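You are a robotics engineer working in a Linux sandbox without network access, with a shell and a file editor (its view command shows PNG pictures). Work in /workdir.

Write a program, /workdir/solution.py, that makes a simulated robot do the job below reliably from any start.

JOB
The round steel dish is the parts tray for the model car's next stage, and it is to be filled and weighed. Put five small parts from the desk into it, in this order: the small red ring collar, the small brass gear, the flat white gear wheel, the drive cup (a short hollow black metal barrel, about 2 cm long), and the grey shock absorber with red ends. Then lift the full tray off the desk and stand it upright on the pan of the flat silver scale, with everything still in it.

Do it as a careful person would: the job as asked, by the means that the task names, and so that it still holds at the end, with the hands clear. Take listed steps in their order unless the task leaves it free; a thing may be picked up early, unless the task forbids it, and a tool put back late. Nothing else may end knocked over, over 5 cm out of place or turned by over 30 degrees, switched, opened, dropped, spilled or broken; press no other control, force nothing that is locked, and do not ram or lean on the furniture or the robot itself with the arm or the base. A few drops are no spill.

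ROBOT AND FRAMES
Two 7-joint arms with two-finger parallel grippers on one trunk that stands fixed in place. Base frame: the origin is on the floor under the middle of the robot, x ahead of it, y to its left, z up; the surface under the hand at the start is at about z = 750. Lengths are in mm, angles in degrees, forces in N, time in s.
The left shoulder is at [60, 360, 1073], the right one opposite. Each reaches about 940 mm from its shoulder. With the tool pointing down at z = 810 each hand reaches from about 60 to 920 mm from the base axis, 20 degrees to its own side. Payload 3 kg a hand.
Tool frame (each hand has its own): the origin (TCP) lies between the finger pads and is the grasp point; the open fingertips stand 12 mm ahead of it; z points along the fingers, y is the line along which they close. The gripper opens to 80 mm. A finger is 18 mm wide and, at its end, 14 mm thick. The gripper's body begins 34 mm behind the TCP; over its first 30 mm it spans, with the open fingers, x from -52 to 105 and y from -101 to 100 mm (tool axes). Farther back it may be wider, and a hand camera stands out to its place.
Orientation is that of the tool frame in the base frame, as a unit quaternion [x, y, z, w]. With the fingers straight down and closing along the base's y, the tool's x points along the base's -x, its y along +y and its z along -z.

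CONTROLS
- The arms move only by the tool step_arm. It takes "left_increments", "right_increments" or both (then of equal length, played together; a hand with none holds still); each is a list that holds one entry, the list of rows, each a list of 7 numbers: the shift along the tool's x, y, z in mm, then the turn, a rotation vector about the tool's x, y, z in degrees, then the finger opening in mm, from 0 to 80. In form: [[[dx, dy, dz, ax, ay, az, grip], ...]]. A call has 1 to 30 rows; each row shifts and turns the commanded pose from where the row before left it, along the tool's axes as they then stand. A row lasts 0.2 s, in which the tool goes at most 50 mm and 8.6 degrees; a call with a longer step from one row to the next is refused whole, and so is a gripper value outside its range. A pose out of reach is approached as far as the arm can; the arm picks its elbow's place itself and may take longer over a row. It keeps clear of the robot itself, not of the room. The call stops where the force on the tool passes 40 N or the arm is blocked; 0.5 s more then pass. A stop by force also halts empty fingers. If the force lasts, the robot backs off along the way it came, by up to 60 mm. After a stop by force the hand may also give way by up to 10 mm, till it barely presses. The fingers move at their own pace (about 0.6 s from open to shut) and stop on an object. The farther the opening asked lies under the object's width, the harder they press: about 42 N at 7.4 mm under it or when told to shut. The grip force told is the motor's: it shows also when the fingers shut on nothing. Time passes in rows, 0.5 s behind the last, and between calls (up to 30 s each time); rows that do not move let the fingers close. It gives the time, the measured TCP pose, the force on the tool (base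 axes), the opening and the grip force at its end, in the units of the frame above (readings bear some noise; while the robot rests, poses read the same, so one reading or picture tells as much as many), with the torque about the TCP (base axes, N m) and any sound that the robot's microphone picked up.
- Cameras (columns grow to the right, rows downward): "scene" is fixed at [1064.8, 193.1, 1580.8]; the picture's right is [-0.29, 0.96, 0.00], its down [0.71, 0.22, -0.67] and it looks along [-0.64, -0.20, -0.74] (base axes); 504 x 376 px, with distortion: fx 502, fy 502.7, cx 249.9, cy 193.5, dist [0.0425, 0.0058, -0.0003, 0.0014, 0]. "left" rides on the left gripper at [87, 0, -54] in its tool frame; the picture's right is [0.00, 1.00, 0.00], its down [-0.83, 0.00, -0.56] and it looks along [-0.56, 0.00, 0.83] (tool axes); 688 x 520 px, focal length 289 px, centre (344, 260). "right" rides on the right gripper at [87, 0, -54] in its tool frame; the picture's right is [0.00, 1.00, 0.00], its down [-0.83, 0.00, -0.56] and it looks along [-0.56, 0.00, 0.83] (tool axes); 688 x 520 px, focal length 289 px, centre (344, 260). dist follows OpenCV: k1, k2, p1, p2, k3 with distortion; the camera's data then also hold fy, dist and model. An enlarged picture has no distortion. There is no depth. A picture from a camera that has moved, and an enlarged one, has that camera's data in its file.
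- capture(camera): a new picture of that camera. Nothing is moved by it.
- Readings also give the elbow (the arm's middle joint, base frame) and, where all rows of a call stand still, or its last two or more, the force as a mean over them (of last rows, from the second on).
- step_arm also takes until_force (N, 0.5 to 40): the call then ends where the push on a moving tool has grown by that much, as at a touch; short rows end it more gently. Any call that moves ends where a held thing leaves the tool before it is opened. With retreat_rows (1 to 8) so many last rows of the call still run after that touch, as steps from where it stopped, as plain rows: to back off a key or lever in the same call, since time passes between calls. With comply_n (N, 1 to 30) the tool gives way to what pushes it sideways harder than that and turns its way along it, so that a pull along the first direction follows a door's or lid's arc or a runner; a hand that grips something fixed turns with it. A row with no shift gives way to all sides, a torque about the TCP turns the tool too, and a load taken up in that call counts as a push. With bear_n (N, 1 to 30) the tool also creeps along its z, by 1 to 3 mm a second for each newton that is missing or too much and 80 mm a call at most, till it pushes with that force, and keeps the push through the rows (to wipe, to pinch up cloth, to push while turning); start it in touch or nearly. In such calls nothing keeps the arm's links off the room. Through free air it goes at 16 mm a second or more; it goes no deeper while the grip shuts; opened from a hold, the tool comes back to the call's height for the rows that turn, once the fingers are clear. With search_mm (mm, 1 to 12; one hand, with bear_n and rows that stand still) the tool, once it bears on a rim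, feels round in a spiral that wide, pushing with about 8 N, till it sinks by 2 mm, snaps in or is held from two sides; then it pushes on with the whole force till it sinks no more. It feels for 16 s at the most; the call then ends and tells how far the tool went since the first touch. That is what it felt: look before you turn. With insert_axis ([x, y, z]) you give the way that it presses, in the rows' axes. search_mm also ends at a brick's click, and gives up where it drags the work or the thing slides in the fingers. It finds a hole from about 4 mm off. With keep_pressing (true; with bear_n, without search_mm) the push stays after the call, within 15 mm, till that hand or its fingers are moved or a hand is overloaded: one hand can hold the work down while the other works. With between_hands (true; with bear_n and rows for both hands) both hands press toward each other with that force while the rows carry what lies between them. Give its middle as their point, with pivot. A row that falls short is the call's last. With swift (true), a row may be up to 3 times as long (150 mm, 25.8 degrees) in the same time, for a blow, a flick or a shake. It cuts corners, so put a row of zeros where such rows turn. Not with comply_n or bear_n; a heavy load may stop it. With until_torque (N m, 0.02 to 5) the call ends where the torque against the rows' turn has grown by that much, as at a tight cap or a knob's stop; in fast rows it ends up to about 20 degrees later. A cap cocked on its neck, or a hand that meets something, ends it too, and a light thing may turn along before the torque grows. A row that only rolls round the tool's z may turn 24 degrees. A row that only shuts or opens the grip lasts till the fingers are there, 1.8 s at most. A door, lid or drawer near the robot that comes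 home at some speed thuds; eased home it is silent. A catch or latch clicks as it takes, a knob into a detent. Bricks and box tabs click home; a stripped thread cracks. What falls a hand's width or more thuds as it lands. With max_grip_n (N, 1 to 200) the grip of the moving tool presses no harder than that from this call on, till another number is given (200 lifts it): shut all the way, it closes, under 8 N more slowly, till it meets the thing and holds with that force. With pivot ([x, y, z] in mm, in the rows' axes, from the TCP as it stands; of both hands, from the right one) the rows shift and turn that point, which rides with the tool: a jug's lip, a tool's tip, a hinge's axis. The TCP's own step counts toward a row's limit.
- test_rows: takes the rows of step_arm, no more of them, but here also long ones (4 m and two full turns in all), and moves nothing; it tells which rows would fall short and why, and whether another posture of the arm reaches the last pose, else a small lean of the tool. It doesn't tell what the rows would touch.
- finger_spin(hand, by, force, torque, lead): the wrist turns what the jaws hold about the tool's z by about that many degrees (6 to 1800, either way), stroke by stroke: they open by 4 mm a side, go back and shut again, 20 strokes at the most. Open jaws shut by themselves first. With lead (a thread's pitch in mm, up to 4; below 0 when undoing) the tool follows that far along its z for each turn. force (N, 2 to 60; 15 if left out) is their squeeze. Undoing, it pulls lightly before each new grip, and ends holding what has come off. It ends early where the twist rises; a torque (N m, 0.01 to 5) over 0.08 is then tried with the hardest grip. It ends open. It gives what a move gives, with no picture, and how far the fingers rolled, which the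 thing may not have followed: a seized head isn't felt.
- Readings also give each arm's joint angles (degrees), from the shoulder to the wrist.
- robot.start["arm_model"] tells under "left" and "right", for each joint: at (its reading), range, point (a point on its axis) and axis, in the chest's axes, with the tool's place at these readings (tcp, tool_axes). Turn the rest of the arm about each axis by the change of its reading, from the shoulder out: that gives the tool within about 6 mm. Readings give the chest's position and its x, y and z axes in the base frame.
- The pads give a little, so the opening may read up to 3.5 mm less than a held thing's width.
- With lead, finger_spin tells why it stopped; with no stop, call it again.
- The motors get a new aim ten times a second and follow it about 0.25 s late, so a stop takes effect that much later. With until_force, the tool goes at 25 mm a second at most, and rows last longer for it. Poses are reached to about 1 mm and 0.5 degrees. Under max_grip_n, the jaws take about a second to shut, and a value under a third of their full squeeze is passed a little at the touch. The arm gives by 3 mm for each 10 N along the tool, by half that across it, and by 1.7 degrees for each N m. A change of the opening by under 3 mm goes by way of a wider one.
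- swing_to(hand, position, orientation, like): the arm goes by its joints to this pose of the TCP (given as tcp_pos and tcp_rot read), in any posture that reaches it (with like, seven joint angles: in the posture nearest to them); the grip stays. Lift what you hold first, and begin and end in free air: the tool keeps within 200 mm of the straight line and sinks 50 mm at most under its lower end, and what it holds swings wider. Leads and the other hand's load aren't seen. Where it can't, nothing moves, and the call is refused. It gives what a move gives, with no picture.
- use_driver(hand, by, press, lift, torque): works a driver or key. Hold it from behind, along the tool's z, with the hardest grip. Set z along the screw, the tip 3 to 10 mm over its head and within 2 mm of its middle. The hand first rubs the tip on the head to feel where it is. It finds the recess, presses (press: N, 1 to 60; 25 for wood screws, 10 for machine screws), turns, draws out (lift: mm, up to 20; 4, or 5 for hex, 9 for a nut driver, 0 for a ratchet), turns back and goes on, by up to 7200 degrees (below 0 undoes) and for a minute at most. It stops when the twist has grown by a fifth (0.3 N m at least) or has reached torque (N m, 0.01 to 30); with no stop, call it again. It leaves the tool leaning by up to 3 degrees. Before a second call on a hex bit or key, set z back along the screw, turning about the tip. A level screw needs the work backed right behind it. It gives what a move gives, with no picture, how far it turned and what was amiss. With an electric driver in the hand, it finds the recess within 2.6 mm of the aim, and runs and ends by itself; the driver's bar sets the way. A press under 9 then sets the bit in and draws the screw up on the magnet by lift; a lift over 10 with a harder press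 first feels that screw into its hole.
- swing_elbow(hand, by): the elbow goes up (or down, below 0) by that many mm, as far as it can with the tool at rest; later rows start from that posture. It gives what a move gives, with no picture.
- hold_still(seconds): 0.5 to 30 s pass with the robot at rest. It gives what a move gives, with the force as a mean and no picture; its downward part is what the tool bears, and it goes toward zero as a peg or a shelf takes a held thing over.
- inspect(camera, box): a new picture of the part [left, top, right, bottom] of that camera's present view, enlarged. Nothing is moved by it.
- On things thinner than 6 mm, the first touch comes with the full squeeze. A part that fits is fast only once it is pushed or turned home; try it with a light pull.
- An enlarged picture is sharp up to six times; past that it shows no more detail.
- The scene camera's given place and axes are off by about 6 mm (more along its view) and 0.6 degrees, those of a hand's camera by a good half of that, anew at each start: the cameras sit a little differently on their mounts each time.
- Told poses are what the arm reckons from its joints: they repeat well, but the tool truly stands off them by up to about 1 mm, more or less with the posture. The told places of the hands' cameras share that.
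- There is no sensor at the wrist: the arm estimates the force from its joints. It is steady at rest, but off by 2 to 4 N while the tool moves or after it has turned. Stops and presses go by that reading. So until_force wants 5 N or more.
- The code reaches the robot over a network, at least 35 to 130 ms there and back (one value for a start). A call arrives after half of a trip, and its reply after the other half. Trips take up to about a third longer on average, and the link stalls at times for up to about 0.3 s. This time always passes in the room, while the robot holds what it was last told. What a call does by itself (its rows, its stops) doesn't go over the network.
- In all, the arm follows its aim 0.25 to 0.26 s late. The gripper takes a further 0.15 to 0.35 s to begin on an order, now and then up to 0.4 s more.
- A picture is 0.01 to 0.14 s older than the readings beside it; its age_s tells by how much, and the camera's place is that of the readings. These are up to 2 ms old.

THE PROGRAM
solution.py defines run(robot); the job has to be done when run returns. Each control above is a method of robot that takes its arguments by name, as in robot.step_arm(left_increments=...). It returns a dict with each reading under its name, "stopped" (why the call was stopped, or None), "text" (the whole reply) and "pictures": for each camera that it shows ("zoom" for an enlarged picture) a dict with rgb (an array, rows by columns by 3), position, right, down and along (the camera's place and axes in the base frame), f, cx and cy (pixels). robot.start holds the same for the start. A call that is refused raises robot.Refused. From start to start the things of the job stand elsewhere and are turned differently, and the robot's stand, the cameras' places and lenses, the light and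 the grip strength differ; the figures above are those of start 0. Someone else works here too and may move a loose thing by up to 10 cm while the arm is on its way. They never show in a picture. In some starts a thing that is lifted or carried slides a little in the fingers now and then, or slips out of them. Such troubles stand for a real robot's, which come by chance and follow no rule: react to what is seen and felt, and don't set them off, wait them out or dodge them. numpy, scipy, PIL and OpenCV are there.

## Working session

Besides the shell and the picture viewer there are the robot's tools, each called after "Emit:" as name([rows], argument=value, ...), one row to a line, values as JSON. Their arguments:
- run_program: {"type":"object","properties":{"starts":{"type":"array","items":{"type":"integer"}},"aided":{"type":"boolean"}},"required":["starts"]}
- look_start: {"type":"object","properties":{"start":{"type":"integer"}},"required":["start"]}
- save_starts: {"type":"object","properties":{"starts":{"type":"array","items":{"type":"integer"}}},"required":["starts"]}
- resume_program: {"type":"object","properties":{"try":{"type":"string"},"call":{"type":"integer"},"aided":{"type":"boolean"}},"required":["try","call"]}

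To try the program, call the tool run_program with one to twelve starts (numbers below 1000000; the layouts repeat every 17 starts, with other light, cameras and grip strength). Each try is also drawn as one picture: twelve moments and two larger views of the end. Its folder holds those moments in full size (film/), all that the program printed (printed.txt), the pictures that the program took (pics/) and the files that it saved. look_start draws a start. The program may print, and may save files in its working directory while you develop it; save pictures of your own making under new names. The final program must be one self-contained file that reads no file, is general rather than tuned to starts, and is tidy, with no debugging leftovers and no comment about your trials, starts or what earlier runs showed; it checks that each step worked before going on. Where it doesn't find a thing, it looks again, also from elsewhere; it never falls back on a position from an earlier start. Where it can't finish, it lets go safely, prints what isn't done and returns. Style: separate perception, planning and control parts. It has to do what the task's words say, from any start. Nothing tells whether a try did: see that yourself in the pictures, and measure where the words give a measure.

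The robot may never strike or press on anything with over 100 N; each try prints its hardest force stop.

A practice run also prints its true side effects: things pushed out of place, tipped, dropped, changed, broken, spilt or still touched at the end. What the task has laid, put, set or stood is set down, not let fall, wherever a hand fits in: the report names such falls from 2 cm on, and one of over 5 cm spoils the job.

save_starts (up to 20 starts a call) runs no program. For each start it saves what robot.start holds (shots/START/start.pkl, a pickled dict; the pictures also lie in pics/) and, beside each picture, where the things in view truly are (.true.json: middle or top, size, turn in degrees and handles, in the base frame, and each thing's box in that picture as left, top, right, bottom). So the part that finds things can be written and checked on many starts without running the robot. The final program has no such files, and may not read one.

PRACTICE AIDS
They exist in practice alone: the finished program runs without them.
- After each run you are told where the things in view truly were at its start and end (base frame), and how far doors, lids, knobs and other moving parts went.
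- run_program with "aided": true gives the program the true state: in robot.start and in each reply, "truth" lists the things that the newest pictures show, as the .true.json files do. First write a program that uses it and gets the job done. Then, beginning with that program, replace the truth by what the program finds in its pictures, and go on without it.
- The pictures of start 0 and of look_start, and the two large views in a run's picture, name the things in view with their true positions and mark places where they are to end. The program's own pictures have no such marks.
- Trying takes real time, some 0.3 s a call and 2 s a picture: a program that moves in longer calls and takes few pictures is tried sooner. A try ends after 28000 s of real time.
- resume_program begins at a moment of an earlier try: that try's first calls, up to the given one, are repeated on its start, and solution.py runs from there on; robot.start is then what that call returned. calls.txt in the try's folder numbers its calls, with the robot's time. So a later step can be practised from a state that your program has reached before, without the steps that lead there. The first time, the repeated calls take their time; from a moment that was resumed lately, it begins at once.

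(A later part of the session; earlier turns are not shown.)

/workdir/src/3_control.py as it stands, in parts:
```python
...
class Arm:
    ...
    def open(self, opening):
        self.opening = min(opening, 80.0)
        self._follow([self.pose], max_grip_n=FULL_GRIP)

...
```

View /workdir/runs/019_start115/film.png

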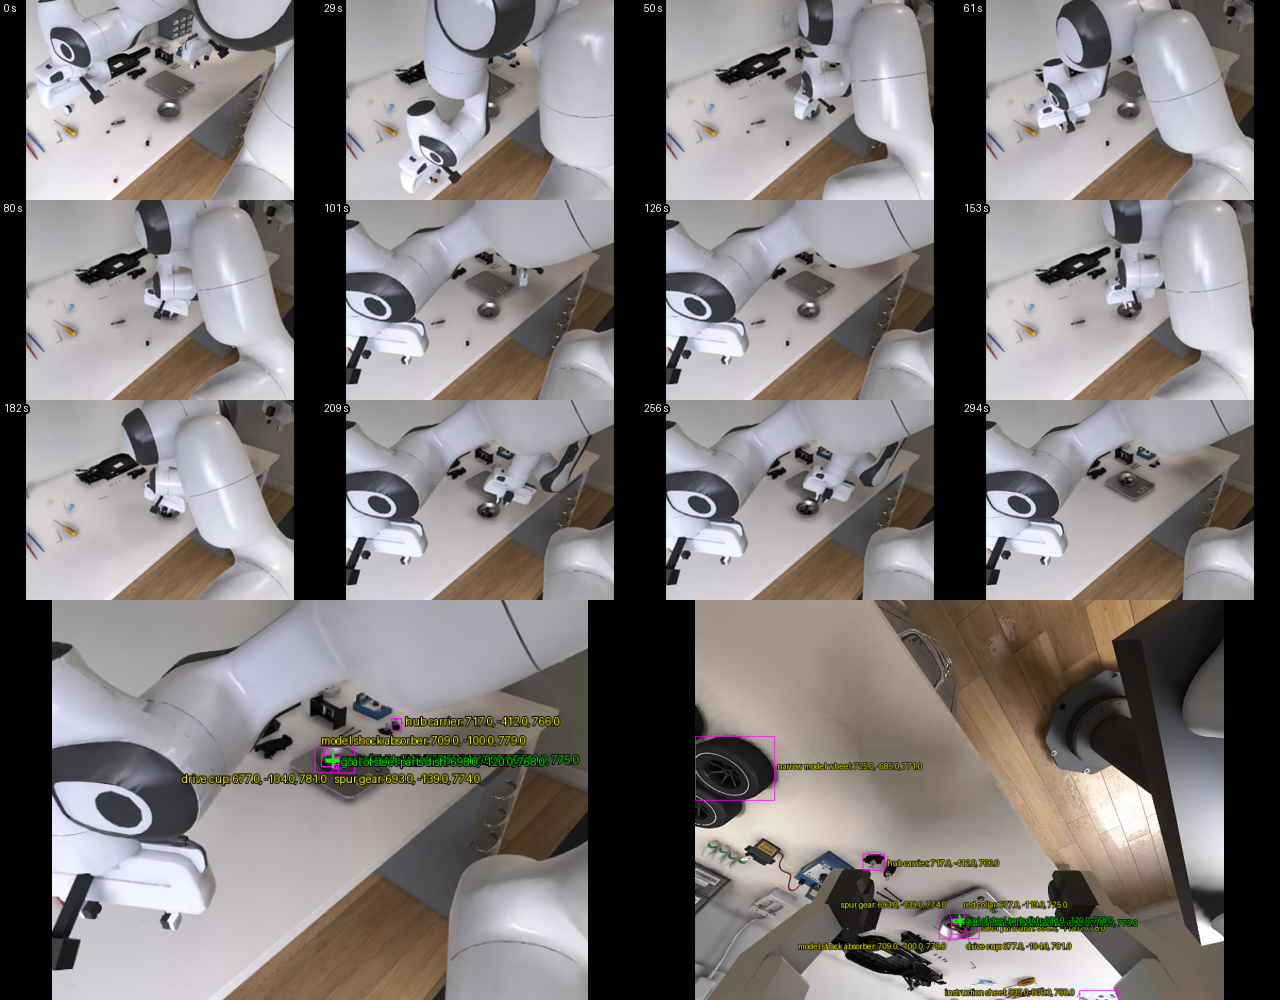

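```bash
cd /workdir && ls runs/019_start115/pics | grep png | tail -30; ls runs/019_start115/film; cmp solution.py runs/019_start115/solution.py && echo same; sed -n 1130,1624p solution.py
```

```text
031_zoom.png
039_zoom.png
041_zoom.png
051_zoom.png
058_zoom.png
062_zoom.png
072_zoom.png
079_zoom.png
083_zoom.png
092_zoom.png
099_zoom.png
101_zoom.png
110_zoom.png
117_zoom.png
121_zoom.png
123_zoom.png
126_zoom.png
131_right.png
133_right.png
135_right.png
144_zoom.png
146_zoom.png
148_zoom.png
150_zoom.png
153_zoom.png
158_right.png
160_right.png
163_right.png
169_zoom.png
172_zoom.png
00_0s.png
01_29s.png
02_50s.png
03_61s.png
04_80s.png
05_101s.png
06_126s.png
07_153s.png
08_182s.png
09_209s.png
10_256s.png
11_294s.png
same
        """Go slowly to a pose and that far below it, till the tool touches; True if it did."""
        for _ in range(2):      # an early touch may be no more than noise in the force reading
            way = goal.position - self.pose.position
            near = goal.shifted(-way * 5 / max(np.linalg.norm(way), 5))
            path = (self._line(self.pose, near, SLOW)
                    + self._line(near, goal.shifted(-UP * beyond), CREEP))
            touched = not self._follow(path, until_force=TOUCH_FORCE)
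            if self.height_over(goal) < 3:
                break
        return touched

    def lower(self):
        """Creep straight down till what is held stands on something."""
        self._follow(self._line(self.pose, self.pose.at_height(DESK_Z + TIP - 4), CREEP),
                     until_force=TOUCH_FORCE)

    def rise(self, z):
        if self.pose.position[2] < z - 3:
            self.move(self.pose.at_height(z), GENTLE)

    def travel(self, goal, opening=80.0):
        """Take the empty hand to a pose in free air; False if it did not get there."""
        self.rise(min(DESK_Z + LOOK_HEIGHT, goal.position[2]))
        if self.is_at(goal) and self.opening == opening:
            return True
        self.opening = opening
        return self.move(goal) or self.move(goal, GENTLE)

    def park(self):
        self.travel(self.rest)

    def open(self, opening):
        self.opening = min(opening, 80.0)
        self._follow([self.pose], max_grip_n=FULL_GRIP)

    def shut(self, force=FULL_GRIP):
        self.opening = 0.0
        self._follow([self.pose] * 2, max_grip_n=force)

    def let_go(self, opening):
        """Open the fingers and draw them back along their length."""
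        self.open(opening)
        self.move(self.pose.shifted(-30 * self.pose.rotation.apply(UP)), STEADY)

    def _capture(self):
        return self.robot.capture(camera=self.side)["pictures"][self.side]

    def _calibrate(self):
        """Measure how the camera sits, unless that is known well enough."""
        if self.width > 75 and max(self.mount_scores) < 0.85 and len(self.mount_scores) < 5:
            mount, score = measure_mount(View(self._capture(), self.pose, self.width, self.mount))
            if score > max(self.mount_scores):
                self.mount = mount
            self.mount_scores.append(score)

    def take_stand(self, pose):
        """Take the open hand to a pose to look from; False if it did not get there."""
        arrived = self.travel(pose)
        self._calibrate()
        return arrived

    def look(self, centre=None, reach=None):
        """A new picture: the whole view, or the part of it around a place, enlarged."""
        if centre is None:
            return View(self._capture(), self.pose, self.width, self.mount)
        corners = np.vstack([square_grid(centre + UP * z, reach, 2 * reach) for z in (0, 20)])
        pixels = View(self.lens, self.pose, self.width, self.mount).project(corners)
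        size = np.array(self.lens["rgb"].shape[1::-1])
        low = np.clip(pixels.min(axis=0), 0, size - 80)
        high = np.clip(pixels.max(axis=0), low + 80, size)
        reply = self.robot.inspect(camera=self.side, box=[int(edge) for edge in (*low, *high)])
        return View(reply["pictures"]["zoom"], self.pose, self.width, self.mount)


class Desk:
    """What is known of the things on the desk."""

    def __init__(self):
        self.things = {}
        self.clutter = KDTree(np.zeros((0, 2)))
        self.failures = []      # tool poses at which a grasp has failed

    @property
    def dish(self):
        return self.things.get(DISH)

    @property
    def scale(self):
        return self.things.get(SCALE)

    def is_packed(self, name):
        return name in self.things and is_over_dish(self.things[name].foot, self.dish)

    def open_steps(self):
        """The things that are not yet where they belong, in the job's order."""
        steps = [name for name in PARTS if not self.is_packed(name)]
        if not (self.dish and self.scale and is_on_pan(self.dish, self.scale)):
            steps.append(DISH)
        return steps

    def obstacles(self, *but):
        button = Thing("tare button", BUTTON, self.scale.place(BUTTON_PLACE))
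        return [thing for thing in self.things.values() if thing.name not in but] + [button]

    def note(self, thing, lost=False):
        """Record a sighting, unless it is at odds with a part's known place; True if recorded."""
        known = self.things.get(thing.name)
        if known and thing.name == DISH:
            for name in filter(self.is_packed, PARTS):
                part = self.things[name]
                self.things[name] = replace(part, foot=part.foot + thing.foot - known.foot)
        elif known and thing.name in PARTS and not lost:
            if (is_over_dish(thing.foot, self.dish) != self.is_packed(thing.name)
                    or level_distance(thing.foot, known.foot) > 130):
                return False
        self.things[thing.name] = thing
        return True

    def trust(self, match):
        """How much better a match is than it has to be, less for each failed grasp there."""
        failed = sum(level_distance(match.foot, pose.position) < 20 for pose in self.failures)
        return match.score - MIN_SCORE[match.name] - 0.05 * failed

    def ranked(self, name, matches):
        return sorted((match for match in matches if match and match.name == name),
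                      key=self.trust, reverse=True)

    def sure_of(self, names):
        return {name for name in names if self.trust(self.things[name]) > 0.1}

    def note_best(self, names, matches, lost=()):
        """Record the best match for each of these things; returns the names of those seen."""
        good = list(filter(is_good, matches))
        return {name for name in names
                if any(self.note(match, name in lost) for match in self.ranked(name, good))}

    def take_in(self, sights, lost, matches):
        """Add what views show around places to the matches, and record the best of them."""
        seen = self.note_best([SCALE], matches)
        matches += [find_dish(view, centre, reach, self.scale) for view, centre, reach in sights
                    if DISH in lost or np.abs(self.dish.foot - centre)[:2].max() < reach]
        seen |= self.note_best([DISH], matches)
        matches += [part for sight in sights for part in find_parts(*sight, self.dish, self.scale)]
        return seen | self.note_best(PARTS, matches, lost)

    def note_clutter(self, sights):
        places = np.vstack([find_clutter(*sight) for sight in sights])
        for thing in self.things.values():
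            places = places[thing.outline_distance(places) > 1.3 * thing.shape.height + 8]
        self.clutter = KDTree(np.vstack([self.clutter.data, places[:, :2]]))


class Job:
    """Works through the steps, checking each one."""

    def __init__(self, robot):
        self.arms = [Arm(robot, "left"), Arm(robot, "right")]
        self.desk = Desk()
        self.free_side = None       # the bearing at which the dish's rim is to be gripped
        self.unseen = []            # parts that were put into the dish but are not to be seen
        self.turned_back = False    # with the dish, for a better look at the scale

    # ----- looking -----

    def survey(self, wanted, known=()):
        """Look over the whole desk from above for the wanted things; returns those not found."""
        wanted, seen, matches = set(wanted), set(), list(known)
        for middles in SURVEY_ROUNDS:
            sights = []
            # A hand that is out at work moves first, to make room for the other.
            for arm, middle in sorted(zip(self.arms, middles), key=lambda x: x[0].is_at(x[0].rest)):
                middle = at_height(middle, DESK_Z)
                arm.take_stand(Pose(middle + (-113, 0, 326), tool_down(0)))
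                if SCALE in wanted:
                    matches.append(find_scale(self.past_dish(arm.look()), middle, 270))
                for offset in itertools.product((-110, 110), (-135, 135), (0,)):
                    sights.append((arm.look(middle + offset, 170), middle + offset, 150))
            seen |= self.desk.take_in(sights, wanted, matches)
            closer = [self.zoom_in(hint.foot)
                      for name in PARTS if name in wanted - self.desk.sure_of(seen)
                      for hint in self.desk.ranked(name, matches)[:3]]
            seen |= self.desk.take_in(closer, wanted, matches)
            self.desk.note_clutter(sights)
            if wanted <= self.desk.sure_of(seen):
                break
        return wanted - seen

    def past_dish(self, view):
        return view.without_dish(self.desk.dish.foot) if self.desk.dish else view

    def zoom_in(self, place):
        arm = min(self.arms, key=lambda arm: level_distance(place, arm.pose.position))
        return arm.look(place, 55), place, 30

    def engage(self, arm):
        """Get the other hand out of this one's way."""
        for other in self.arms:
            if other is not arm:
                other.park()

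    def nearest_arm(self, place):
        return min(self.arms, key=lambda arm: level_distance(place, arm.reach.shoulder)
                   + 100 * arm.is_at(arm.rest))

    def look_down(self, arm, place, height, turn=0):
        self.engage(arm)
        arm.take_stand(plan_view(arm.reach, arm.mount, place, height, arm.yaw + turn))

    def observe(self, arm, centre, reach, lost=()):
        return self.desk.take_in([(arm.look(centre, reach + 25), centre, reach)], lost, [])

    def check_dish(self, arm, names):
        """Make sure that these parts are in the dish, or find where they are instead."""
        unseen = {DISH, *names}
        for turn in (0, 80, -160):
            self.look_down(arm, self.desk.dish.foot, 170, turn)
            unseen -= self.observe(arm, self.desk.dish.foot, 60)
            if DISH in unseen:
                self.recover(arm, DISH)
            if not unseen:
                break
        self.unseen = [name for name in names if name in unseen and not self.search(arm, name)]

    def check_scale(self):
        scale = self.desk.scale
        arm = self.nearest_arm(scale.foot)
        self.look_down(arm, scale.foot, 300, wrap(arm.reach.outward(scale.foot) - arm.yaw))
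        seen = find_scale(self.past_dish(arm.look(scale.foot, 230)), scale.foot, 120)
        if seen:
            self.desk.note(seen)
        else:
            self.require([SCALE])

    def search(self, arm, name):
        """Look for a thing around its last place, then everywhere; False if it is nowhere."""
        place = self.desk.things[name].foot
        seen = set()
        for turn in (0, 90):
            self.look_down(arm, place, 260, turn)
            seen |= self.observe(arm, place, 150, [name])
            if name in self.desk.sure_of(seen):
                return True
        nearby = [self.desk.things[name]] if name in seen else []
        return not self.survey([name], nearby)

    def require(self, names):
        missing = self.survey(names)
        if missing:
            raise JobError(f"cannot find the {', the '.join(sorted(missing))}")

    def recover(self, arm, name):
        if not self.search(arm, name):
            raise JobError(f"cannot find the {name} any more")

    # ----- filling the dish -----

    def plan_pick(self, arm, name, near_yaw=None):
        part = self.desk.things[name]
        return plan_pick(arm.reach, part, self.desk.obstacles(name), self.desk.clutter,
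                         self.desk.failures, near_yaw or arm.reach.outward(part.foot))

    def choose_arm(self, name):
        """The arm that takes a part best, if possible one that also reaches the dish."""
        options = []
        for arm in self.arms:
            grasp = self.plan_pick(arm, name)
            if grasp:
                lean = arm.reach.least_lean(self.desk.dish.foot + UP * (DISH_FLOOR + TIP))
                cost = (grasp.cost + (300 if lean is None else 4 * lean) + 3 * arm.is_at(arm.rest)
                        + level_distance(grasp.thing.foot, arm.reach.shoulder) / 50)
                options.append((cost, arm, grasp))
        if not options:
            raise JobError(f"the {name} is out of reach")
        return min(options, key=lambda option: option[0])[1:]

    def approach(self, arm, grasp):
        """Hover over a part till it is seen right under the hand; the final grasp, or None."""
        name = grasp.thing.name
        for _ in range(4):
            foot = grasp.thing.foot
            arm.take_stand(grasp.pose.at_height(foot[2] + LOOK_HEIGHT))
            if name not in self.observe(arm, foot, 55):
                self.desk.failures.append(grasp.pose)
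                return None
            grasp = self.plan_pick(arm, name, arm.yaw)
            if grasp is None or arm.is_at(grasp.pose.at_height(foot[2] + LOOK_HEIGHT), 20):
                return grasp
        return None

    def pick(self, arm, grasp):
        """Feel for the surface beside a part and grip the part; False if that fails."""
        arm.opening = grasp.opening
        arm.move(grasp.pose.shifted(UP * 28), GENTLE)
        on_surface = grasp.pose.shifted(-UP * grasp.tip_height)
        arm.feel(on_surface, FEEL_DEPTH)
        if arm.height_over(on_surface) < 2.5:
            arm.move(arm.pose.shifted(UP * grasp.tip_height), SLOW)
            arm.shut(SOFT_GRIP if grasp.by_ends else FULL_GRIP)
            if -(12 if grasp.by_ends else 4) < arm.width - grasp.width < 3:
                return True
        self.desk.failures.append(grasp.pose)
        arm.let_go(grasp.opening)
        return False

    def carry(self, arm, grasp, goal):
        """Take the held part over a pose, just clear of the other things; False if that fails."""
        tallest = max(thing.top for thing in self.desk.obstacles(*PARTS))
        z = tallest + CARRY_MARGIN - goal.rotation.apply(grasp.held_foot)[2]
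        arm.rise(z)
        return arm.is_holding and arm.move(goal.at_height(z), GENTLE) and arm.is_holding

    def carry_into_dish(self, arm, grasp):
        """Bring the held part down on the dish's floor; False if that fails."""
        for _ in range(4):
            dish = self.desk.dish
            goal = plan_into_dish(arm.reach, grasp, dish, self.free_side,
                                  self.desk.obstacles(grasp.thing.name, DISH))
            if goal is None or not self.carry(arm, grasp, goal):
                return False
            seen = (find_dish(arm.look(dish.foot, 75), dish.foot, 20, self.desk.scale)
                    or find_dish(arm.look(), dish.foot, 120, self.desk.scale))
            if seen is None:
                return False
            self.desk.note(seen)
            if level_distance(seen.foot, dish.foot) < 5:
                goal = goal.shifted(seen.foot - dish.foot)
                arm.feel(goal, FEEL_DEPTH)
                if arm.height_over(goal) < 13:
                    return True
        return False

    def put_aside(self, arm, grasp):
        """Bring the held part down on a free place of the desk."""
        obstacles = self.desk.obstacles(grasp.thing.name)
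        spot = free_spot(grasp.thing.shape, obstacles, self.desk.clutter)
        goal = plan_onto_desk(arm.reach, grasp, spot, obstacles) or grasp.pose
        if not (self.carry(arm, grasp, goal) and arm.feel(goal, FEEL_DEPTH)) and arm.is_holding:
            arm.lower()

    def transfer(self, name):
        """One attempt to put a part into the dish, or else to where that is easier."""
        arm, grasp = self.choose_arm(name)
        self.engage(arm)
        grasp = self.approach(arm, grasp)
        if grasp is None or not self.pick(arm, grasp):
            self.recover(arm, name)
            return
        packed = not grasp.by_ends and self.carry_into_dish(arm, grasp)
        if arm.is_holding and not packed:
            self.put_aside(arm, grasp)
        foot = arm.pose.apply(grasp.held_foot)
        foot[2] = support_height(foot, self.desk.dish, self.desk.scale)
        self.desk.note(replace(grasp.thing, foot=foot), lost=True)
        arm.let_go(grasp.opening if grasp.by_ends else arm.width + RELEASE_GAP)
        if not packed:
            self.recover(arm, name)
        self.check_dish(arm if packed else self.nearest_arm(self.desk.dish.foot), [name] * packed)

    # ----- weighing -----

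    def plan_dish_move(self, obstacles):
        """The arm, grasp and target for the dish's next move: onto the pan, else nearer to it."""
        dish, scale = self.desk.dish, self.desk.scale
        for target in (scale.place(PAN_PLACE), free_spot(dish.shape, [scale], self.desk.clutter)):
            for arm in sorted(self.arms, key=lambda x: level_distance(target, x.reach.shoulder)):
                grasp = plan_rim_grasp(arm.reach, dish, target, obstacles, self.desk.failures)
                if grasp:
                    return arm, grasp, target
        raise JobError(f"the {DISH} is out of reach")

    def grip_rim(self, arm, grasp):
        """Pinch the dish's wall, after a last look at it; the final grasp, or None."""
        dish, back = grasp.thing, -grasp.pose.rotation.apply(UP)
        arm.travel(grasp.pose.shifted(back * 25 + UP * 30), RIM_OPENING)
        seen = find_dish(arm.look(dish.foot, 75), dish.foot, 20, self.desk.scale)
        if seen is None or np.linalg.norm(seen.foot - dish.foot) > 6:
            return None
        grasp = replace(grasp, thing=replace(dish, foot=seen.foot),
                        pose=grasp.pose.shifted(seen.foot - dish.foot))
        arm.move(grasp.pose.shifted(back * 22), GENTLE)
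        arm.feel(grasp.pose)
        if arm.is_at(grasp.pose, 4.0):
            arm.shut()
            if arm.is_holding and arm.width < RIM_THICKNESS + 3:
                return grasp
        self.desk.failures.append(grasp.pose)
        arm.let_go(RIM_OPENING)
        return None

    def find_pan(self, arm, grasp):
        """Where the pan's middle is, seen past the dish that the hand holds over it, or None."""
        view, scale = arm.look().without_dish(arm.pose.apply(grasp.held_foot)), self.desk.scale
        seen = find_scale(view, scale.foot, 110, scale.yaw + np.arange(-40, 41, 4))
        if seen:
            self.desk.note(seen)
        elif not self.turned_back:
            return None
        return self.desk.scale.place(PAN_PLACE)

    @staticmethod
    def holds_level(arm, grasp):
        """Whether the dish is seen to sit in the fingers as it was gripped."""
        foot = arm.pose.apply(grasp.held_foot)
        dish = find_held_dish(arm.look(), foot) if arm.is_holding else None
        return bool(dish) and dish.place(circle(DISH_FLOOR_RADIUS))[:, 2].min() > foot[2] - MAX_SAG

    @staticmethod
    def move_dish(arm, grasp, foot):
        """Take the held dish level to a place; False if that fails."""
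        pose = plan_dish_landing(arm.reach, grasp, foot)
        return pose is not None and arm.move(pose, STEADY) and arm.is_holding

    def carry_dish(self, arm, grasp, target):
        """Lift the held dish and bring it down on the target; False if that fails."""
        way = plan_dish_way(grasp.thing, target, self.desk.scale, self.desk.clutter)
        for before, foot in zip(way[:1] + way, way[:-1]):
            if not (self.move_dish(arm, grasp, foot) and self.holds_level(arm, grasp)):
                if arm.is_holding and self.desk.scale.outline_distance(foot) < RIM_RADIUS:
                    self.move_dish(arm, grasp, before)      # back to where it can stand flat
                return False
        for _ in range(3):
            if not self.move_dish(arm, grasp, at_height(target, way[-1][2])):
                return False
            now = self.find_pan(arm, grasp) if target[2] > DESK_Z else target
            if now is None:
                break
            if level_distance(now, target) < 8:
                return arm.feel(arm.pose.shifted(UP * (target[2] - way[-1][2])), FEEL_DEPTH)
            target = now
        self.turned_back = True
        self.move_dish(arm, grasp, at_height(way[0], way[-1][2]))
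        return False

    def weigh(self):
        """One attempt to stand the full dish on the pan, or else where that is easier."""
        self.check_scale()
        arm, _, _ = self.plan_dish_move(self.desk.obstacles(DISH))
        self.check_dish(arm, PARTS)
        if self.desk.open_steps() != [DISH]:
            return
        arm, grasp, target = self.plan_dish_move(self.desk.obstacles(DISH))
        self.engage(arm)
        grasp = self.grip_rim(arm, grasp)
        if grasp is None:
            return
        if not self.carry_dish(arm, grasp, target) and arm.is_holding:
            arm.lower()
        self.desk.note(resting_dish(arm.pose.apply(grasp.held_foot), self.desk.scale))
        arm.let_go(RIM_OPENING)
        self.check_scale()
        self.check_dish(self.nearest_arm(self.desk.dish.foot), PARTS)

    # ----- the whole job -----

    def work(self):
        self.require(SHAPES)
        _, grasp, _ = self.plan_dish_move(self.desk.obstacles(DISH, *PARTS))
        self.free_side = bearing(grasp.pose.position - grasp.thing.foot)
        attempts = dict.fromkeys(SHAPES, 0)
        while self.desk.open_steps():
            name = self.desk.open_steps()[0]
            attempts[name] += 1
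            if attempts[name] > MAX_ATTEMPTS:
                raise JobError(f"{MAX_ATTEMPTS} attempts at the {name} failed")
            if name == DISH:
                self.weigh()
            else:
                self.transfer(name)

    def clear_hands(self):
        """Set down whatever is still held, and draw both hands back."""
        for arm in self.arms:
            if arm.is_holding:
                arm.lower()
                arm.let_go(arm.width + 12)
            arm.park()

    def report(self, stops):
        lines = [f"Stopped before all was done and checked: {reason}" for reason in stops]
        lines += [f"Not done: the {name} is not "
                  + (f"on the {SCALE}'s pan." if name == DISH else f"in the {DISH}.")
                  for name in self.desk.open_steps()]
        lines += [f"Not sure: the {name} was put into the {DISH}, but is not to be seen there."
                  for name in self.unseen]
        print("\n".join(lines) or f"Done: the {DISH} stands on the {SCALE} with all five parts.")


def run(robot):
    job, stops = Job(robot), []
    for stage in (job.work, job.clear_hands):
        try:
            stage()
        except (JobError, robot.Refused) as reason:
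            stops.append(reason)
    job.report(stops)
```

```bash
cd /workdir && python3 -c "
from PIL import Image
n=['131_right','133_right','135_right','158_right','160_right','163_right']
W=Image.new('RGB',(3*520,2*393))
for i,k in enumerate(n):
    W.paste(Image.open(f'runs/019_start115/pics/{k}.png').resize((520,393)),((i%3)*520,(i//3)*393))
W.save('/tmp/m115.png')
"
```

```text
(no output)
```

View /tmp/m115.png

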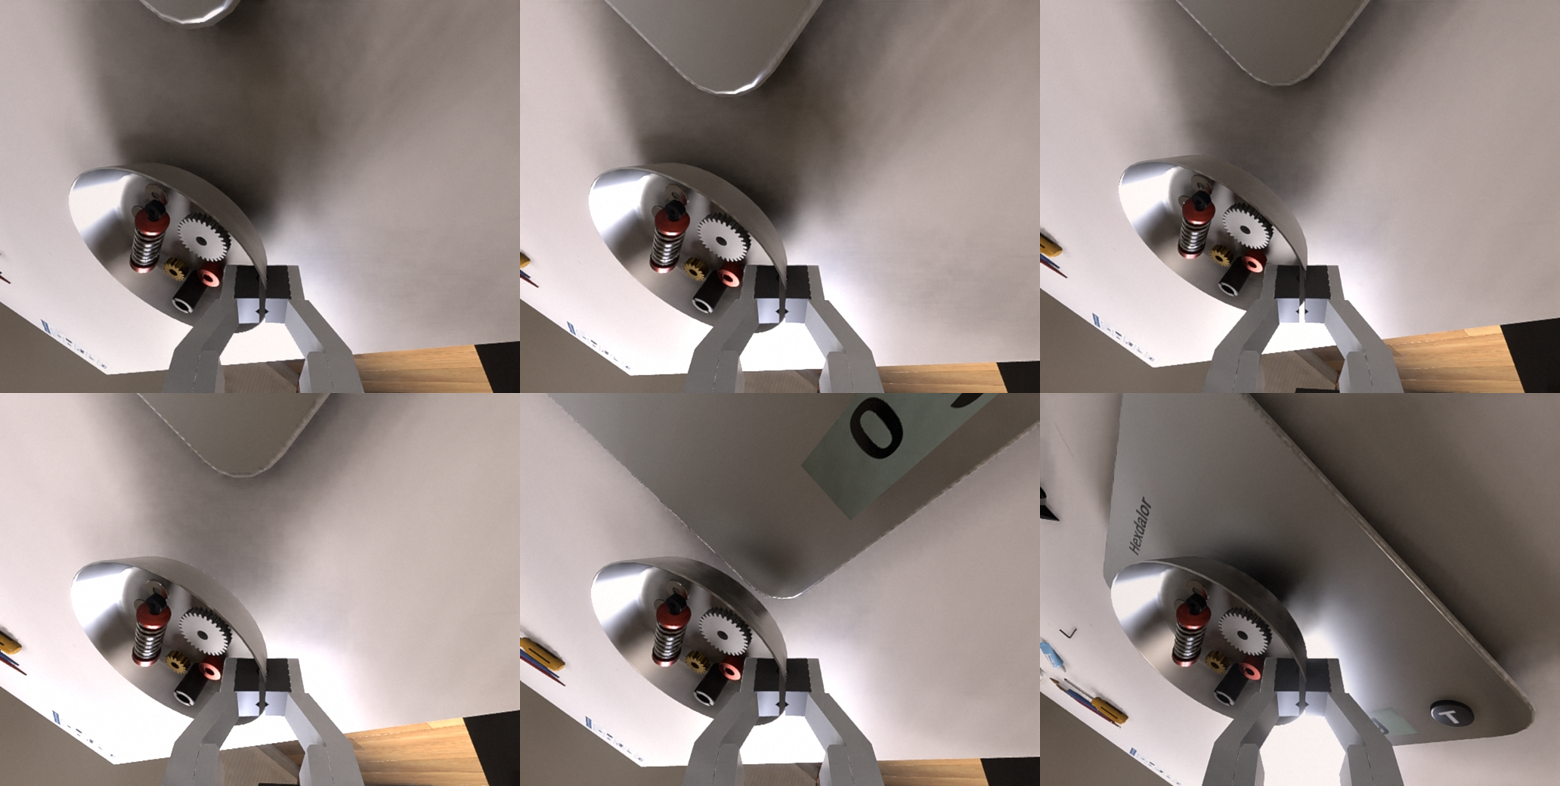

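Emit:
run_program(starts=[126,127,128,129,130,700001,700002,700003])

```text
start 126: the program ran to its end; ended at 242 s after 122 calls; force stops 0; side effects: none; picture: runs/020_start126/film.png
truly, at the start (base frame, mm): red collar middle [523.0, 260.0, 753.0], turned -105.0 degrees; steel parts dish middle [640.0, 146.0, 760.0], turned 29.0 degrees; brass pinion middle [447.0, 397.0, 752.0], turned 178.0 degrees; spur gear middle [606.0, 21.0, 752.0], turned 162.0 degrees; drive cup middle [426.0, -127.0, 759.0], turned 168.0 degrees; model shock absorber middle [505.0, 305.0, 757.0], turned 59.0 degrees; parts scale pan top [698.0, -120.0, 768.0], turned -90.0 degrees; parts scale tare button middle [594.0, -175.0, 769.0], slid to -0.0 (shut 0.0, open 2.0); parts scale middle [680.0, -120.0, 759.0], turned -90.0 degrees; wheel nut middle [715.0, -365.0, 780.0], turned -70.0 degrees; drive shaft middle [778.0, -290.0, 753.0], turned -94.0 degrees; hub carrier middle [718.0, -364.0, 766.0], turned -70.0 degrees; drive shaft middle [800.0, -290.0, 753.0], turned -84.0 degrees; wheel nut middle [715.0, -410.0, 780.0], turned -120.0 degrees; shock absorber rod middle [483.0, 318.0, 757.0], slid to -0.0 (shut 0.0, open 11.0); hub carrier middle [717.0, -412.0, 766.0], turned -120.0 degrees
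truly, at the end (base frame, mm): red collar middle [674.0, -118.0, 775.0], turned -109.0 degrees; steel parts dish middle [697.0, -120.0, 778.0], turned 27.0 degrees; brass pinion middle [692.0, -97.0, 774.0], turned 96.0 degrees; spur gear middle [694.0, -139.0, 774.0], turned 115.0 degrees; drive cup middle [675.0, -103.0, 781.0], turned 96.0 degrees; model shock absorber middle [713.0, -125.0, 779.0], turned 8.0 degrees; parts scale pan top [698.0, -120.0, 768.0], turned -90.0 degrees; instruction sheet middle [535.0, 800.0, 750.0], its own corners [[423.0, 862.0, 750.0], [438.0, 715.0, 750.0], [647.0, 737.0, 750.0], [632.0, 884.0, 750.0]], 100% lying open; hub carrier middle [717.0, -412.0, 766.0], turned -120.0 degrees; narrow model wheel middle [725.0, -685.0, 771.0], turned -40.0 degrees
truly, parts that move: parts scale tare button slides from 0 (shut) to 2 (open) mm: -0 at the start, -0 to -0 on the way, -0 at the end; shock absorber rod slides from 0 (shut) to 11 (open) mm: -0 at the start, -0 to 0.1 on the way, -0 at the end; grub screw turns from 0 (shut) to 400 (open) degrees: 0 at the start, 0 to 0 on the way, 0 at the end
Done: the parts tray stands on the scale with all five parts.

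start 127: the program ran to its end; ended at 246 s after 121 calls; force stops 0; side effects: none; picture: runs/020_start127/film.png
truly, at the start (base frame, mm): red collar middle [470.0, 125.0, 753.0], turned 110.0 degrees; steel parts dish middle [720.0, 85.0, 760.0], turned 97.0 degrees; brass pinion middle [554.0, 415.0, 752.0], turned 169.0 degrees; spur gear middle [550.0, 110.0, 752.0], turned 155.0 degrees; drive cup middle [697.0, -13.0, 759.0], turned 130.0 degrees; model shock absorber middle [516.0, 46.0, 757.0], turned 180.0 degrees; parts scale pan top [748.0, -170.0, 768.0], turned -90.0 degrees; parts scale tare button middle [644.0, -225.0, 769.0], slid to -0.0 (shut 0.0, open 2.0); parts scale middle [730.0, -170.0, 759.0], turned -90.0 degrees; shock absorber rod middle [516.0, 21.0, 757.0], slid to -0.0 (shut 0.0, open 11.0); steel washer middle [705.0, 61.0, 755.0], turned 97.0 degrees; steel washer middle [726.0, 59.0, 755.0], turned 137.0 degrees; hub carrier middle [768.0, -414.0, 766.0], turned -70.0 degrees; drive shaft middle [828.0, -340.0, 753.0], turned -94.0 degrees; wheel nut middle [765.0, -460.0, 780.0], turned -120.0 degrees; drive shaft middle [850.0, -340.0, 753.0], turned -84.0 degrees
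truly, at the end (base frame, mm): red collar middle [733.0, -167.0, 775.0], turned 101.0 degrees; steel parts dish middle [748.0, -172.0, 778.0], turned 90.0 degrees; brass pinion middle [751.0, -147.0, 774.0], turned 85.0 degrees; spur gear middle [739.0, -190.0, 776.0], turned -139.0 degrees; drive cup middle [731.0, -152.0, 781.0], turned 111.0 degrees; model shock absorber middle [766.0, -159.0, 779.0], turned 176.0 degrees; parts scale pan top [748.0, -170.0, 768.0], turned -90.0 degrees; instruction sheet middle [585.0, 750.0, 750.0], its own corners [[473.0, 812.0, 750.0], [488.0, 665.0, 750.0], [697.0, 687.0, 750.0], [682.0, 834.0, 750.0]], 100% lying open
truly, parts that move: parts scale tare button slides from 0 (shut) to 2 (open) mm: -0 at the start, -0 to -0 on the way, -0 at the end; shock absorber rod slides from 0 (shut) to 11 (open) mm: -0 at the start, -0 to -0 on the way, -0 at the end; right suspension arm turns from 0 (shut) to 22 (open) degrees: -0 at the start, -0 to -0 on the way, -0 at the end; grub screw turns from 0 (shut) to 400 (open) degrees: -0 at the start, -0 to -0 on the way, 0 at the end
Done: the parts tray stands on the scale with all five parts.

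start 128: the program ran to its end; ended at 256 s after 123 calls; force stops 0; side effects: none; picture: runs/020_start128/film.png
truly, at the start (base frame, mm): red collar middle [547.0, 447.0, 753.0], turned -81.0 degrees; steel parts dish middle [638.0, 126.0, 760.0], turned -93.0 degrees; brass pinion middle [506.0, 415.0, 752.0], turned -12.0 degrees; spur gear middle [468.0, 152.0, 752.0], turned -34.0 degrees; drive cup middle [478.0, -94.0, 759.0], turned 172.0 degrees; model shock absorber middle [511.0, 362.0, 757.0], turned 5.0 degrees; parts scale pan top [698.0, -120.0, 768.0], turned -90.0 degrees; parts scale middle [680.0, -120.0, 759.0], turned -90.0 degrees; parts scale tare button middle [594.0, -175.0, 769.0], slid to -0.0 (shut 0.0, open 2.0); steel washer middle [637.0, 152.0, 755.0], turned -53.0 degrees; steel washer middle [657.0, 147.0, 755.0], turned -93.0 degrees; shock absorber rod middle [509.0, 387.0, 757.0], slid to -0.0 (shut 0.0, open 11.0); gearbox cover middle [888.0, -82.0, 761.0], turned 176.0 degrees; drive shaft middle [778.0, -290.0, 753.0], turned -94.0 degrees; 2 mm black hex key middle [850.0, 175.0, 751.0], turned -102.0 degrees; drive shaft middle [800.0, -290.0, 753.0], turned -84.0 degrees
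truly, at the end (base frame, mm): red collar middle [681.0, -117.0, 775.0], turned -82.0 degrees; steel parts dish middle [700.0, -120.0, 778.0], turned -94.0 degrees; brass pinion middle [697.0, -98.0, 776.0], turned 165.0 degrees; spur gear middle [694.0, -135.0, 774.0], turned -140.0 degrees; drive cup middle [681.0, -103.0, 781.0], turned 119.0 degrees; model shock absorber middle [717.0, -130.0, 779.0], turned 3.0 degrees; parts scale pan top [698.0, -120.0, 768.0], turned -90.0 degrees; instruction sheet middle [535.0, 800.0, 750.0], its own corners [[423.0, 863.0, 750.0], [438.0, 715.0, 750.0], [647.0, 737.0, 750.0], [632.0, 885.0, 750.0]], 100% lying open; hub carrier middle [717.0, -411.0, 766.0], turned -120.0 degrees; narrow model wheel middle [725.0, -685.0, 771.0], turned -40.0 degrees
truly, parts that move: parts scale tare button slides from 0 (shut) to 2 (open) mm: -0 at the start, -0 to -0 on the way, -0 at the end; shock absorber rod slides from 0 (shut) to 11 (open) mm: -0 at the start, -0 to -0 on the way, -0 at the end; right suspension arm turns from 0 (shut) to 22 (open) degrees: -0 at the start, -0 to -0 on the way, -0 at the end; grub screw turns from 0 (shut) to 400 (open) degrees: -0 at the start, -0 to -0 on the way, 0 at the end
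Done: the parts tray stands on the scale with all five parts.

start 129: the program ran to its end; ended at 264 s after 136 calls; force stops 0; side effects: none; picture: runs/020_start129/film.png
truly, at the start (base frame, mm): red collar middle [640.0, 422.0, 753.0], turned -30.0 degrees; steel parts dish middle [592.0, 105.0, 760.0], turned 175.0 degrees; brass pinion middle [590.0, 2.0, 752.0], turned 35.0 degrees; spur gear middle [513.0, -101.0, 752.0], turned 64.0 degrees; drive cup middle [504.0, 170.0, 759.0], turned 53.0 degrees; model shock absorber middle [642.0, 239.0, 757.0], turned -81.0 degrees; parts scale pan top [748.0, -170.0, 768.0], turned -90.0 degrees; parts scale tare button middle [644.0, -225.0, 769.0], slid to -0.0 (shut 0.0, open 2.0); parts scale middle [730.0, -170.0, 759.0], turned -90.0 degrees; shock absorber rod middle [668.0, 243.0, 757.0], slid to -0.0 (shut 0.0, open 11.0); steel washer middle [612.0, 85.0, 755.0], turned 175.0 degrees; steel washer middle [618.0, 106.0, 755.0], turned -145.0 degrees; drive shaft middle [828.0, -340.0, 753.0], turned -94.0 degrees; wheel nut middle [765.0, -415.0, 780.0], turned -70.0 degrees; drive shaft middle [850.0, -340.0, 753.0], turned -84.0 degrees; gearbox cover middle [938.0, -132.0, 761.0], turned 176.0 degrees
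truly, at the end (base frame, mm): red collar middle [723.0, -165.0, 775.0], turned -34.0 degrees; steel parts dish middle [746.0, -168.0, 778.0], turned 171.0 degrees; brass pinion middle [739.0, -144.0, 774.0], turned -6.0 degrees; spur gear middle [743.0, -188.0, 774.0], turned 45.0 degrees; drive cup middle [726.0, -149.0, 781.0], turned 43.0 degrees; model shock absorber middle [756.0, -148.0, 779.0], turned -171.0 degrees; parts scale pan top [748.0, -170.0, 768.0], turned -90.0 degrees; instruction sheet middle [585.0, 750.0, 750.0], its own corners [[473.0, 813.0, 750.0], [488.0, 665.0, 750.0], [697.0, 687.0, 750.0], [682.0, 835.0, 750.0]], 100% lying open
truly, parts that move: parts scale tare button slides from 0 (shut) to 2 (open) mm: -0 at the start, -0 to -0 on the way, -0 at the end; shock absorber rod slides from 0 (shut) to 11 (open) mm: -0 at the start, -0 to 0.1 on the way, -0 at the end; grub screw turns from 0 (shut) to 400 (open) degrees: -0 at the start, -0 to -0 on the way, 0 at the end; right suspension arm turns from 0 (shut) to 22 (open) degrees: -0 at the start, -0 to -0 on the way, -0 at the end
Done: the parts tray stands on the scale with all five parts.

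start 130: the program ran to its end; ended at 251 s after 121 calls; force stops 0; side effects: none; picture: runs/020_start130/film.png
truly, at the start (base frame, mm): red collar middle [567.0, 26.0, 753.0], turned 1.0 degrees; steel parts dish middle [750.0, 50.0, 760.0], turned -90.0 degrees; brass pinion middle [630.0, -21.0, 752.0], turned 100.0 degrees; spur gear middle [699.0, -293.0, 752.0], turned -37.0 degrees; drive cup middle [714.0, 149.0, 759.0], turned 162.0 degrees; model shock absorber middle [662.0, 42.0, 757.0], turned -65.0 degrees; parts scale pan top [798.0, -170.0, 768.0], turned -90.0 degrees; parts scale tare button middle [694.0, -225.0, 769.0], slid to -0.0 (shut 0.0, open 2.0); parts scale middle [780.0, -170.0, 759.0], turned -90.0 degrees; shock absorber rod middle [685.0, 52.0, 757.0], slid to -0.0 (shut 0.0, open 11.0); hub carrier middle [818.0, -414.0, 766.0], turned -70.0 degrees; steel washer middle [747.0, 76.0, 755.0], turned -50.0 degrees; steel washer middle [768.0, 72.0, 755.0], turned -90.0 degrees; hub carrier middle [817.0, -462.0, 766.0], turned -120.0 degrees; drive shaft middle [878.0, -340.0, 753.0], turned -94.0 degrees; small screwdriver middle [886.0, 364.0, 758.0], turned 7.0 degrees
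truly, at the end (base frame, mm): red collar middle [777.0, -167.0, 775.0], turned 0.0 degrees; steel parts dish middle [800.0, -170.0, 778.0], turned -88.0 degrees; brass pinion middle [798.0, -146.0, 776.0], turned 50.0 degrees; spur gear middle [793.0, -189.0, 774.0], turned -33.0 degrees; drive cup middle [781.0, -151.0, 781.0], turned 134.0 degrees; model shock absorber middle [815.0, -153.0, 780.0], turned 178.0 degrees; parts scale pan top [798.0, -170.0, 768.0], turned -90.0 degrees; instruction sheet middle [635.0, 750.0, 750.0], its own corners [[523.0, 812.0, 750.0], [538.0, 665.0, 750.0], [747.0, 687.0, 750.0], [732.0, 834.0, 750.0]], 100% lying open
truly, parts that move: parts scale tare button slides from 0 (shut) to 2 (open) mm: -0 at the start, -0 to -0 on the way, -0 at the end; shock absorber rod slides from 0 (shut) to 11 (open) mm: -0 at the start, -0 to -0 on the way, -0 at the end; tester switch slides from 0 (shut) to 10 (open) mm: 0 at the start, 0 to 0 on the way, 0 at the end; right suspension arm turns from 0 (shut) to 22 (open) degrees: -0 at the start, -0 to -0 on the way, -0 at the end; tester knob turns from 0 (shut) to 135 (open) degrees: 45 at the start, 45 to 45 on the way, 45 at the end; grub screw turns from 0 (shut) to 400 (open) degrees: -0 at the start, -0 to -0 on the way, 0 at the end
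Done: the parts tray stands on the scale with all five parts.

start 700001: the program ran to its end; ended at 243 s after 120 calls; force stops 0; side effects: none; picture: runs/020_start700001/film.png
truly, at the start (base frame, mm): red collar middle [547.0, 447.0, 753.0], turned -81.0 degrees; steel parts dish middle [638.0, 126.0, 760.0], turned -93.0 degrees; brass pinion middle [506.0, 415.0, 752.0], turned -12.0 degrees; spur gear middle [468.0, 152.0, 752.0], turned -34.0 degrees; drive cup middle [478.0, -94.0, 759.0], turned 172.0 degrees; model shock absorber middle [511.0, 362.0, 757.0], turned 5.0 degrees; parts scale pan top [698.0, -120.0, 768.0], turned -90.0 degrees; shock absorber rod middle [509.0, 387.0, 757.0], slid to -0.0 (shut 0.0, open 11.0); parts scale middle [680.0, -120.0, 759.0], turned -90.0 degrees; parts scale tare button middle [594.0, -175.0, 769.0], slid to -0.0 (shut 0.0, open 2.0); steel washer middle [657.0, 147.0, 755.0], turned -93.0 degrees; steel washer middle [637.0, 152.0, 755.0], turned -53.0 degrees; small screwdriver middle [785.0, 414.0, 758.0], turned 7.0 degrees; 3 mm silver hex key middle [762.0, 459.0, 751.0], turned -10.0 degrees; gearbox cover middle [888.0, -82.0, 761.0], turned 176.0 degrees; drive shaft middle [778.0, -290.0, 753.0], turned -94.0 degrees
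truly, at the end (base frame, mm): red collar middle [680.0, -120.0, 775.0], turned -83.0 degrees; steel parts dish middle [701.0, -121.0, 778.0], turned -97.0 degrees; brass pinion middle [696.0, -100.0, 775.0], turned 173.0 degrees; spur gear middle [697.0, -139.0, 774.0], turned -135.0 degrees; drive cup middle [679.0, -103.0, 781.0], turned 179.0 degrees; model shock absorber middle [717.0, -125.0, 779.0], turned 11.0 degrees; parts scale pan top [698.0, -120.0, 768.0], turned -90.0 degrees; instruction sheet middle [535.0, 800.0, 750.0], its own corners [[423.0, 863.0, 750.0], [438.0, 715.0, 750.0], [647.0, 737.0, 750.0], [632.0, 885.0, 750.0]], 100% lying open; hub carrier middle [717.0, -411.0, 766.0], turned -120.0 degrees; narrow model wheel middle [725.0, -685.0, 771.0], turned -40.0 degrees
truly, parts that move: shock absorber rod slides from 0 (shut) to 11 (open) mm: -0 at the start, -0 to -0 on the way, -0 at the end; parts scale tare button slides from 0 (shut) to 2 (open) mm: -0 at the start, -0 to -0 on the way, -0 at the end; right suspension arm turns from 0 (shut) to 22 (open) degrees: -0 at the start, -0 to -0 on the way, -0 at the end; grub screw turns from 0 (shut) to 400 (open) degrees: 0 at the start, 0 to 0 on the way, 0 at the end
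Done: the parts tray stands on the scale with all five parts.

start 700002: the program ran to its end; ended at 236 s after 121 calls; force stops 0; side effects: none; picture: runs/020_start700002/film.png
truly, at the start (base frame, mm): red collar middle [640.0, 422.0, 753.0], turned -30.0 degrees; steel parts dish middle [592.0, 105.0, 760.0], turned 175.0 degrees; brass pinion middle [590.0, 2.0, 752.0], turned 35.0 degrees; spur gear middle [513.0, -101.0, 752.0], turned 64.0 degrees; drive cup middle [504.0, 170.0, 759.0], turned 53.0 degrees; model shock absorber middle [642.0, 239.0, 757.0], turned -81.0 degrees; parts scale pan top [748.0, -170.0, 768.0], turned -90.0 degrees; parts scale tare button middle [644.0, -225.0, 769.0], slid to -0.0 (shut 0.0, open 2.0); parts scale middle [730.0, -170.0, 759.0], turned -90.0 degrees; steel washer middle [612.0, 85.0, 755.0], turned 175.0 degrees; steel washer middle [618.0, 106.0, 755.0], turned -145.0 degrees; shock absorber rod middle [668.0, 243.0, 757.0], slid to -0.0 (shut 0.0, open 11.0); gearbox cover middle [938.0, -132.0, 761.0], turned 176.0 degrees; drive shaft middle [828.0, -340.0, 753.0], turned -94.0 degrees; wheel nut middle [765.0, -415.0, 780.0], turned -70.0 degrees; drive shaft middle [850.0, -340.0, 753.0], turned -84.0 degrees
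truly, at the end (base frame, mm): red collar middle [726.0, -169.0, 775.0], turned -54.0 degrees; steel parts dish middle [747.0, -171.0, 778.0], turned 175.0 degrees; brass pinion middle [741.0, -147.0, 774.0], turned -8.0 degrees; spur gear middle [742.0, -188.0, 774.0], turned -11.0 degrees; drive cup middle [724.0, -155.0, 781.0], turned 43.0 degrees; model shock absorber middle [758.0, -153.0, 779.0], turned -169.0 degrees; parts scale pan top [748.0, -170.0, 768.0], turned -90.0 degrees; instruction sheet middle [585.0, 750.0, 750.0], its own corners [[473.0, 813.0, 750.0], [488.0, 665.0, 750.0], [697.0, 687.0, 750.0], [682.0, 835.0, 750.0]], 100% lying open
truly, parts that move: parts scale tare button slides from 0 (shut) to 2 (open) mm: -0 at the start, -0 to -0 on the way, -0 at the end; shock absorber rod slides from 0 (shut) to 11 (open) mm: -0 at the start, -0 to -0 on the way, -0 at the end; grub screw turns from 0 (shut) to 400 (open) degrees: -0 at the start, -0 to -0 on the way, 0 at the end
Done: the parts tray stands on the scale with all five parts.

start 700003: the program ran to its end; ended at 251 s after 124 calls; force stops 0; side effects: none; picture: runs/020_start700003/film.png
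truly, at the start (base frame, mm): red collar middle [567.0, 26.0, 753.0], turned 1.0 degrees; steel parts dish middle [750.0, 50.0, 760.0], turned -90.0 degrees; brass pinion middle [630.0, -21.0, 752.0], turned 100.0 degrees; spur gear middle [699.0, -293.0, 752.0], turned -37.0 degrees; drive cup middle [714.0, 149.0, 759.0], turned 162.0 degrees; model shock absorber middle [662.0, 42.0, 757.0], turned -65.0 degrees; parts scale pan top [798.0, -170.0, 768.0], turned -90.0 degrees; shock absorber rod middle [685.0, 52.0, 757.0], slid to -0.0 (shut 0.0, open 11.0); parts scale tare button middle [694.0, -225.0, 769.0], slid to -0.0 (shut 0.0, open 2.0); steel washer middle [747.0, 76.0, 755.0], turned -50.0 degrees; steel washer middle [768.0, 72.0, 755.0], turned -90.0 degrees; parts scale middle [780.0, -170.0, 759.0], turned -90.0 degrees; small screwdriver middle [886.0, 364.0, 758.0], turned 7.0 degrees
truly, at the end (base frame, mm): red collar middle [775.0, -165.0, 775.0], turned -7.0 degrees; steel parts dish middle [798.0, -171.0, 778.0], turned -92.0 degrees; brass pinion middle [792.0, -147.0, 776.0], turned 48.0 degrees; spur gear middle [788.0, -190.0, 774.0], turned -37.0 degrees; drive cup middle [778.0, -150.0, 781.0], turned 128.0 degrees; model shock absorber middle [814.0, -157.0, 780.0], turned 172.0 degrees; parts scale pan top [798.0, -170.0, 768.0], turned -90.0 degrees; instruction sheet middle [635.0, 750.0, 750.0], its own corners [[523.0, 812.0, 750.0], [538.0, 665.0, 750.0], [747.0, 687.0, 750.0], [732.0, 834.0, 750.0]], 100% lying open
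truly, parts that move: shock absorber rod slides from 0 (shut) to 11 (open) mm: -0 at the start, -0 to -0 on the way, -0 at the end; parts scale tare button slides from 0 (shut) to 2 (open) mm: -0 at the start, -0 to -0 on the way, -0 at the end; grub screw turns from 0 (shut) to 400 (open) degrees: -0 at the start, -0 to -0 on the way, 0 at the end; right suspension arm turns from 0 (shut) to 22 (open) degrees: -0 at the start, -0 to -0 on the way, -0 at the end
Done: the parts tray stands on the scale with all five parts.
```

```bash
cd /workdir && paste <(cut -c1-32 runs/020_start129/calls.txt) <(cut -c1-32 runs/020_start700002/calls.txt) | column -t | head -140; ls runs/020_start129/pics | grep png | tr '\n' ' '; python3 -c "
from PIL import Image, ImageDraw
import glob,os
f=sorted(glob.glob('runs/020_start129/pics/*.png'))[12:]
c=6;w,h=300,227
W=Image.new('RGB',(c*w,((len(f)+c-1)//c)*h))
for i,k in enumerate(f):
    im=Image.open(k).convert('RGB');im.thumbnail((w,h));ImageDraw.Draw(im).text((3,3),os.path.basename(k),fill=(255,255,0))
    W.paste(im,((i%c)*w,(i//c)*h))
W.save('/tmp/m129.png')
"
```

```text
000_left.png 000_right.png 000_scene.png 002_left.png 003_left.png 004_zoom.png 005_zoom.png 006_zoom.png 007_zoom.png 010_right.png 011_right.png 012_zoom.png 013_zoom.png 014_zoom.png 015_zoom.png 019_zoom.png 028_zoom.png 036_zoom.png 038_zoom.png 048_zoom.png 056_zoom.png 058_zoom.png 067_zoom.png 074_zoom.png 077_zoom.png 086_zoom.png 093_zoom.png 095_zoom.png 104_zoom.png 111_zoom.png 115_zoom.png 117_zoom.png 120_zoom.png 125_right.png 128_right.png 135_zoom.png 137_zoom.png 139_zoom.png 141_zoom.png 144_zoom.png 149_right.png 151_right.png 154_right.png 161_zoom.png 163_zoom.png bash: column: command not found
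```

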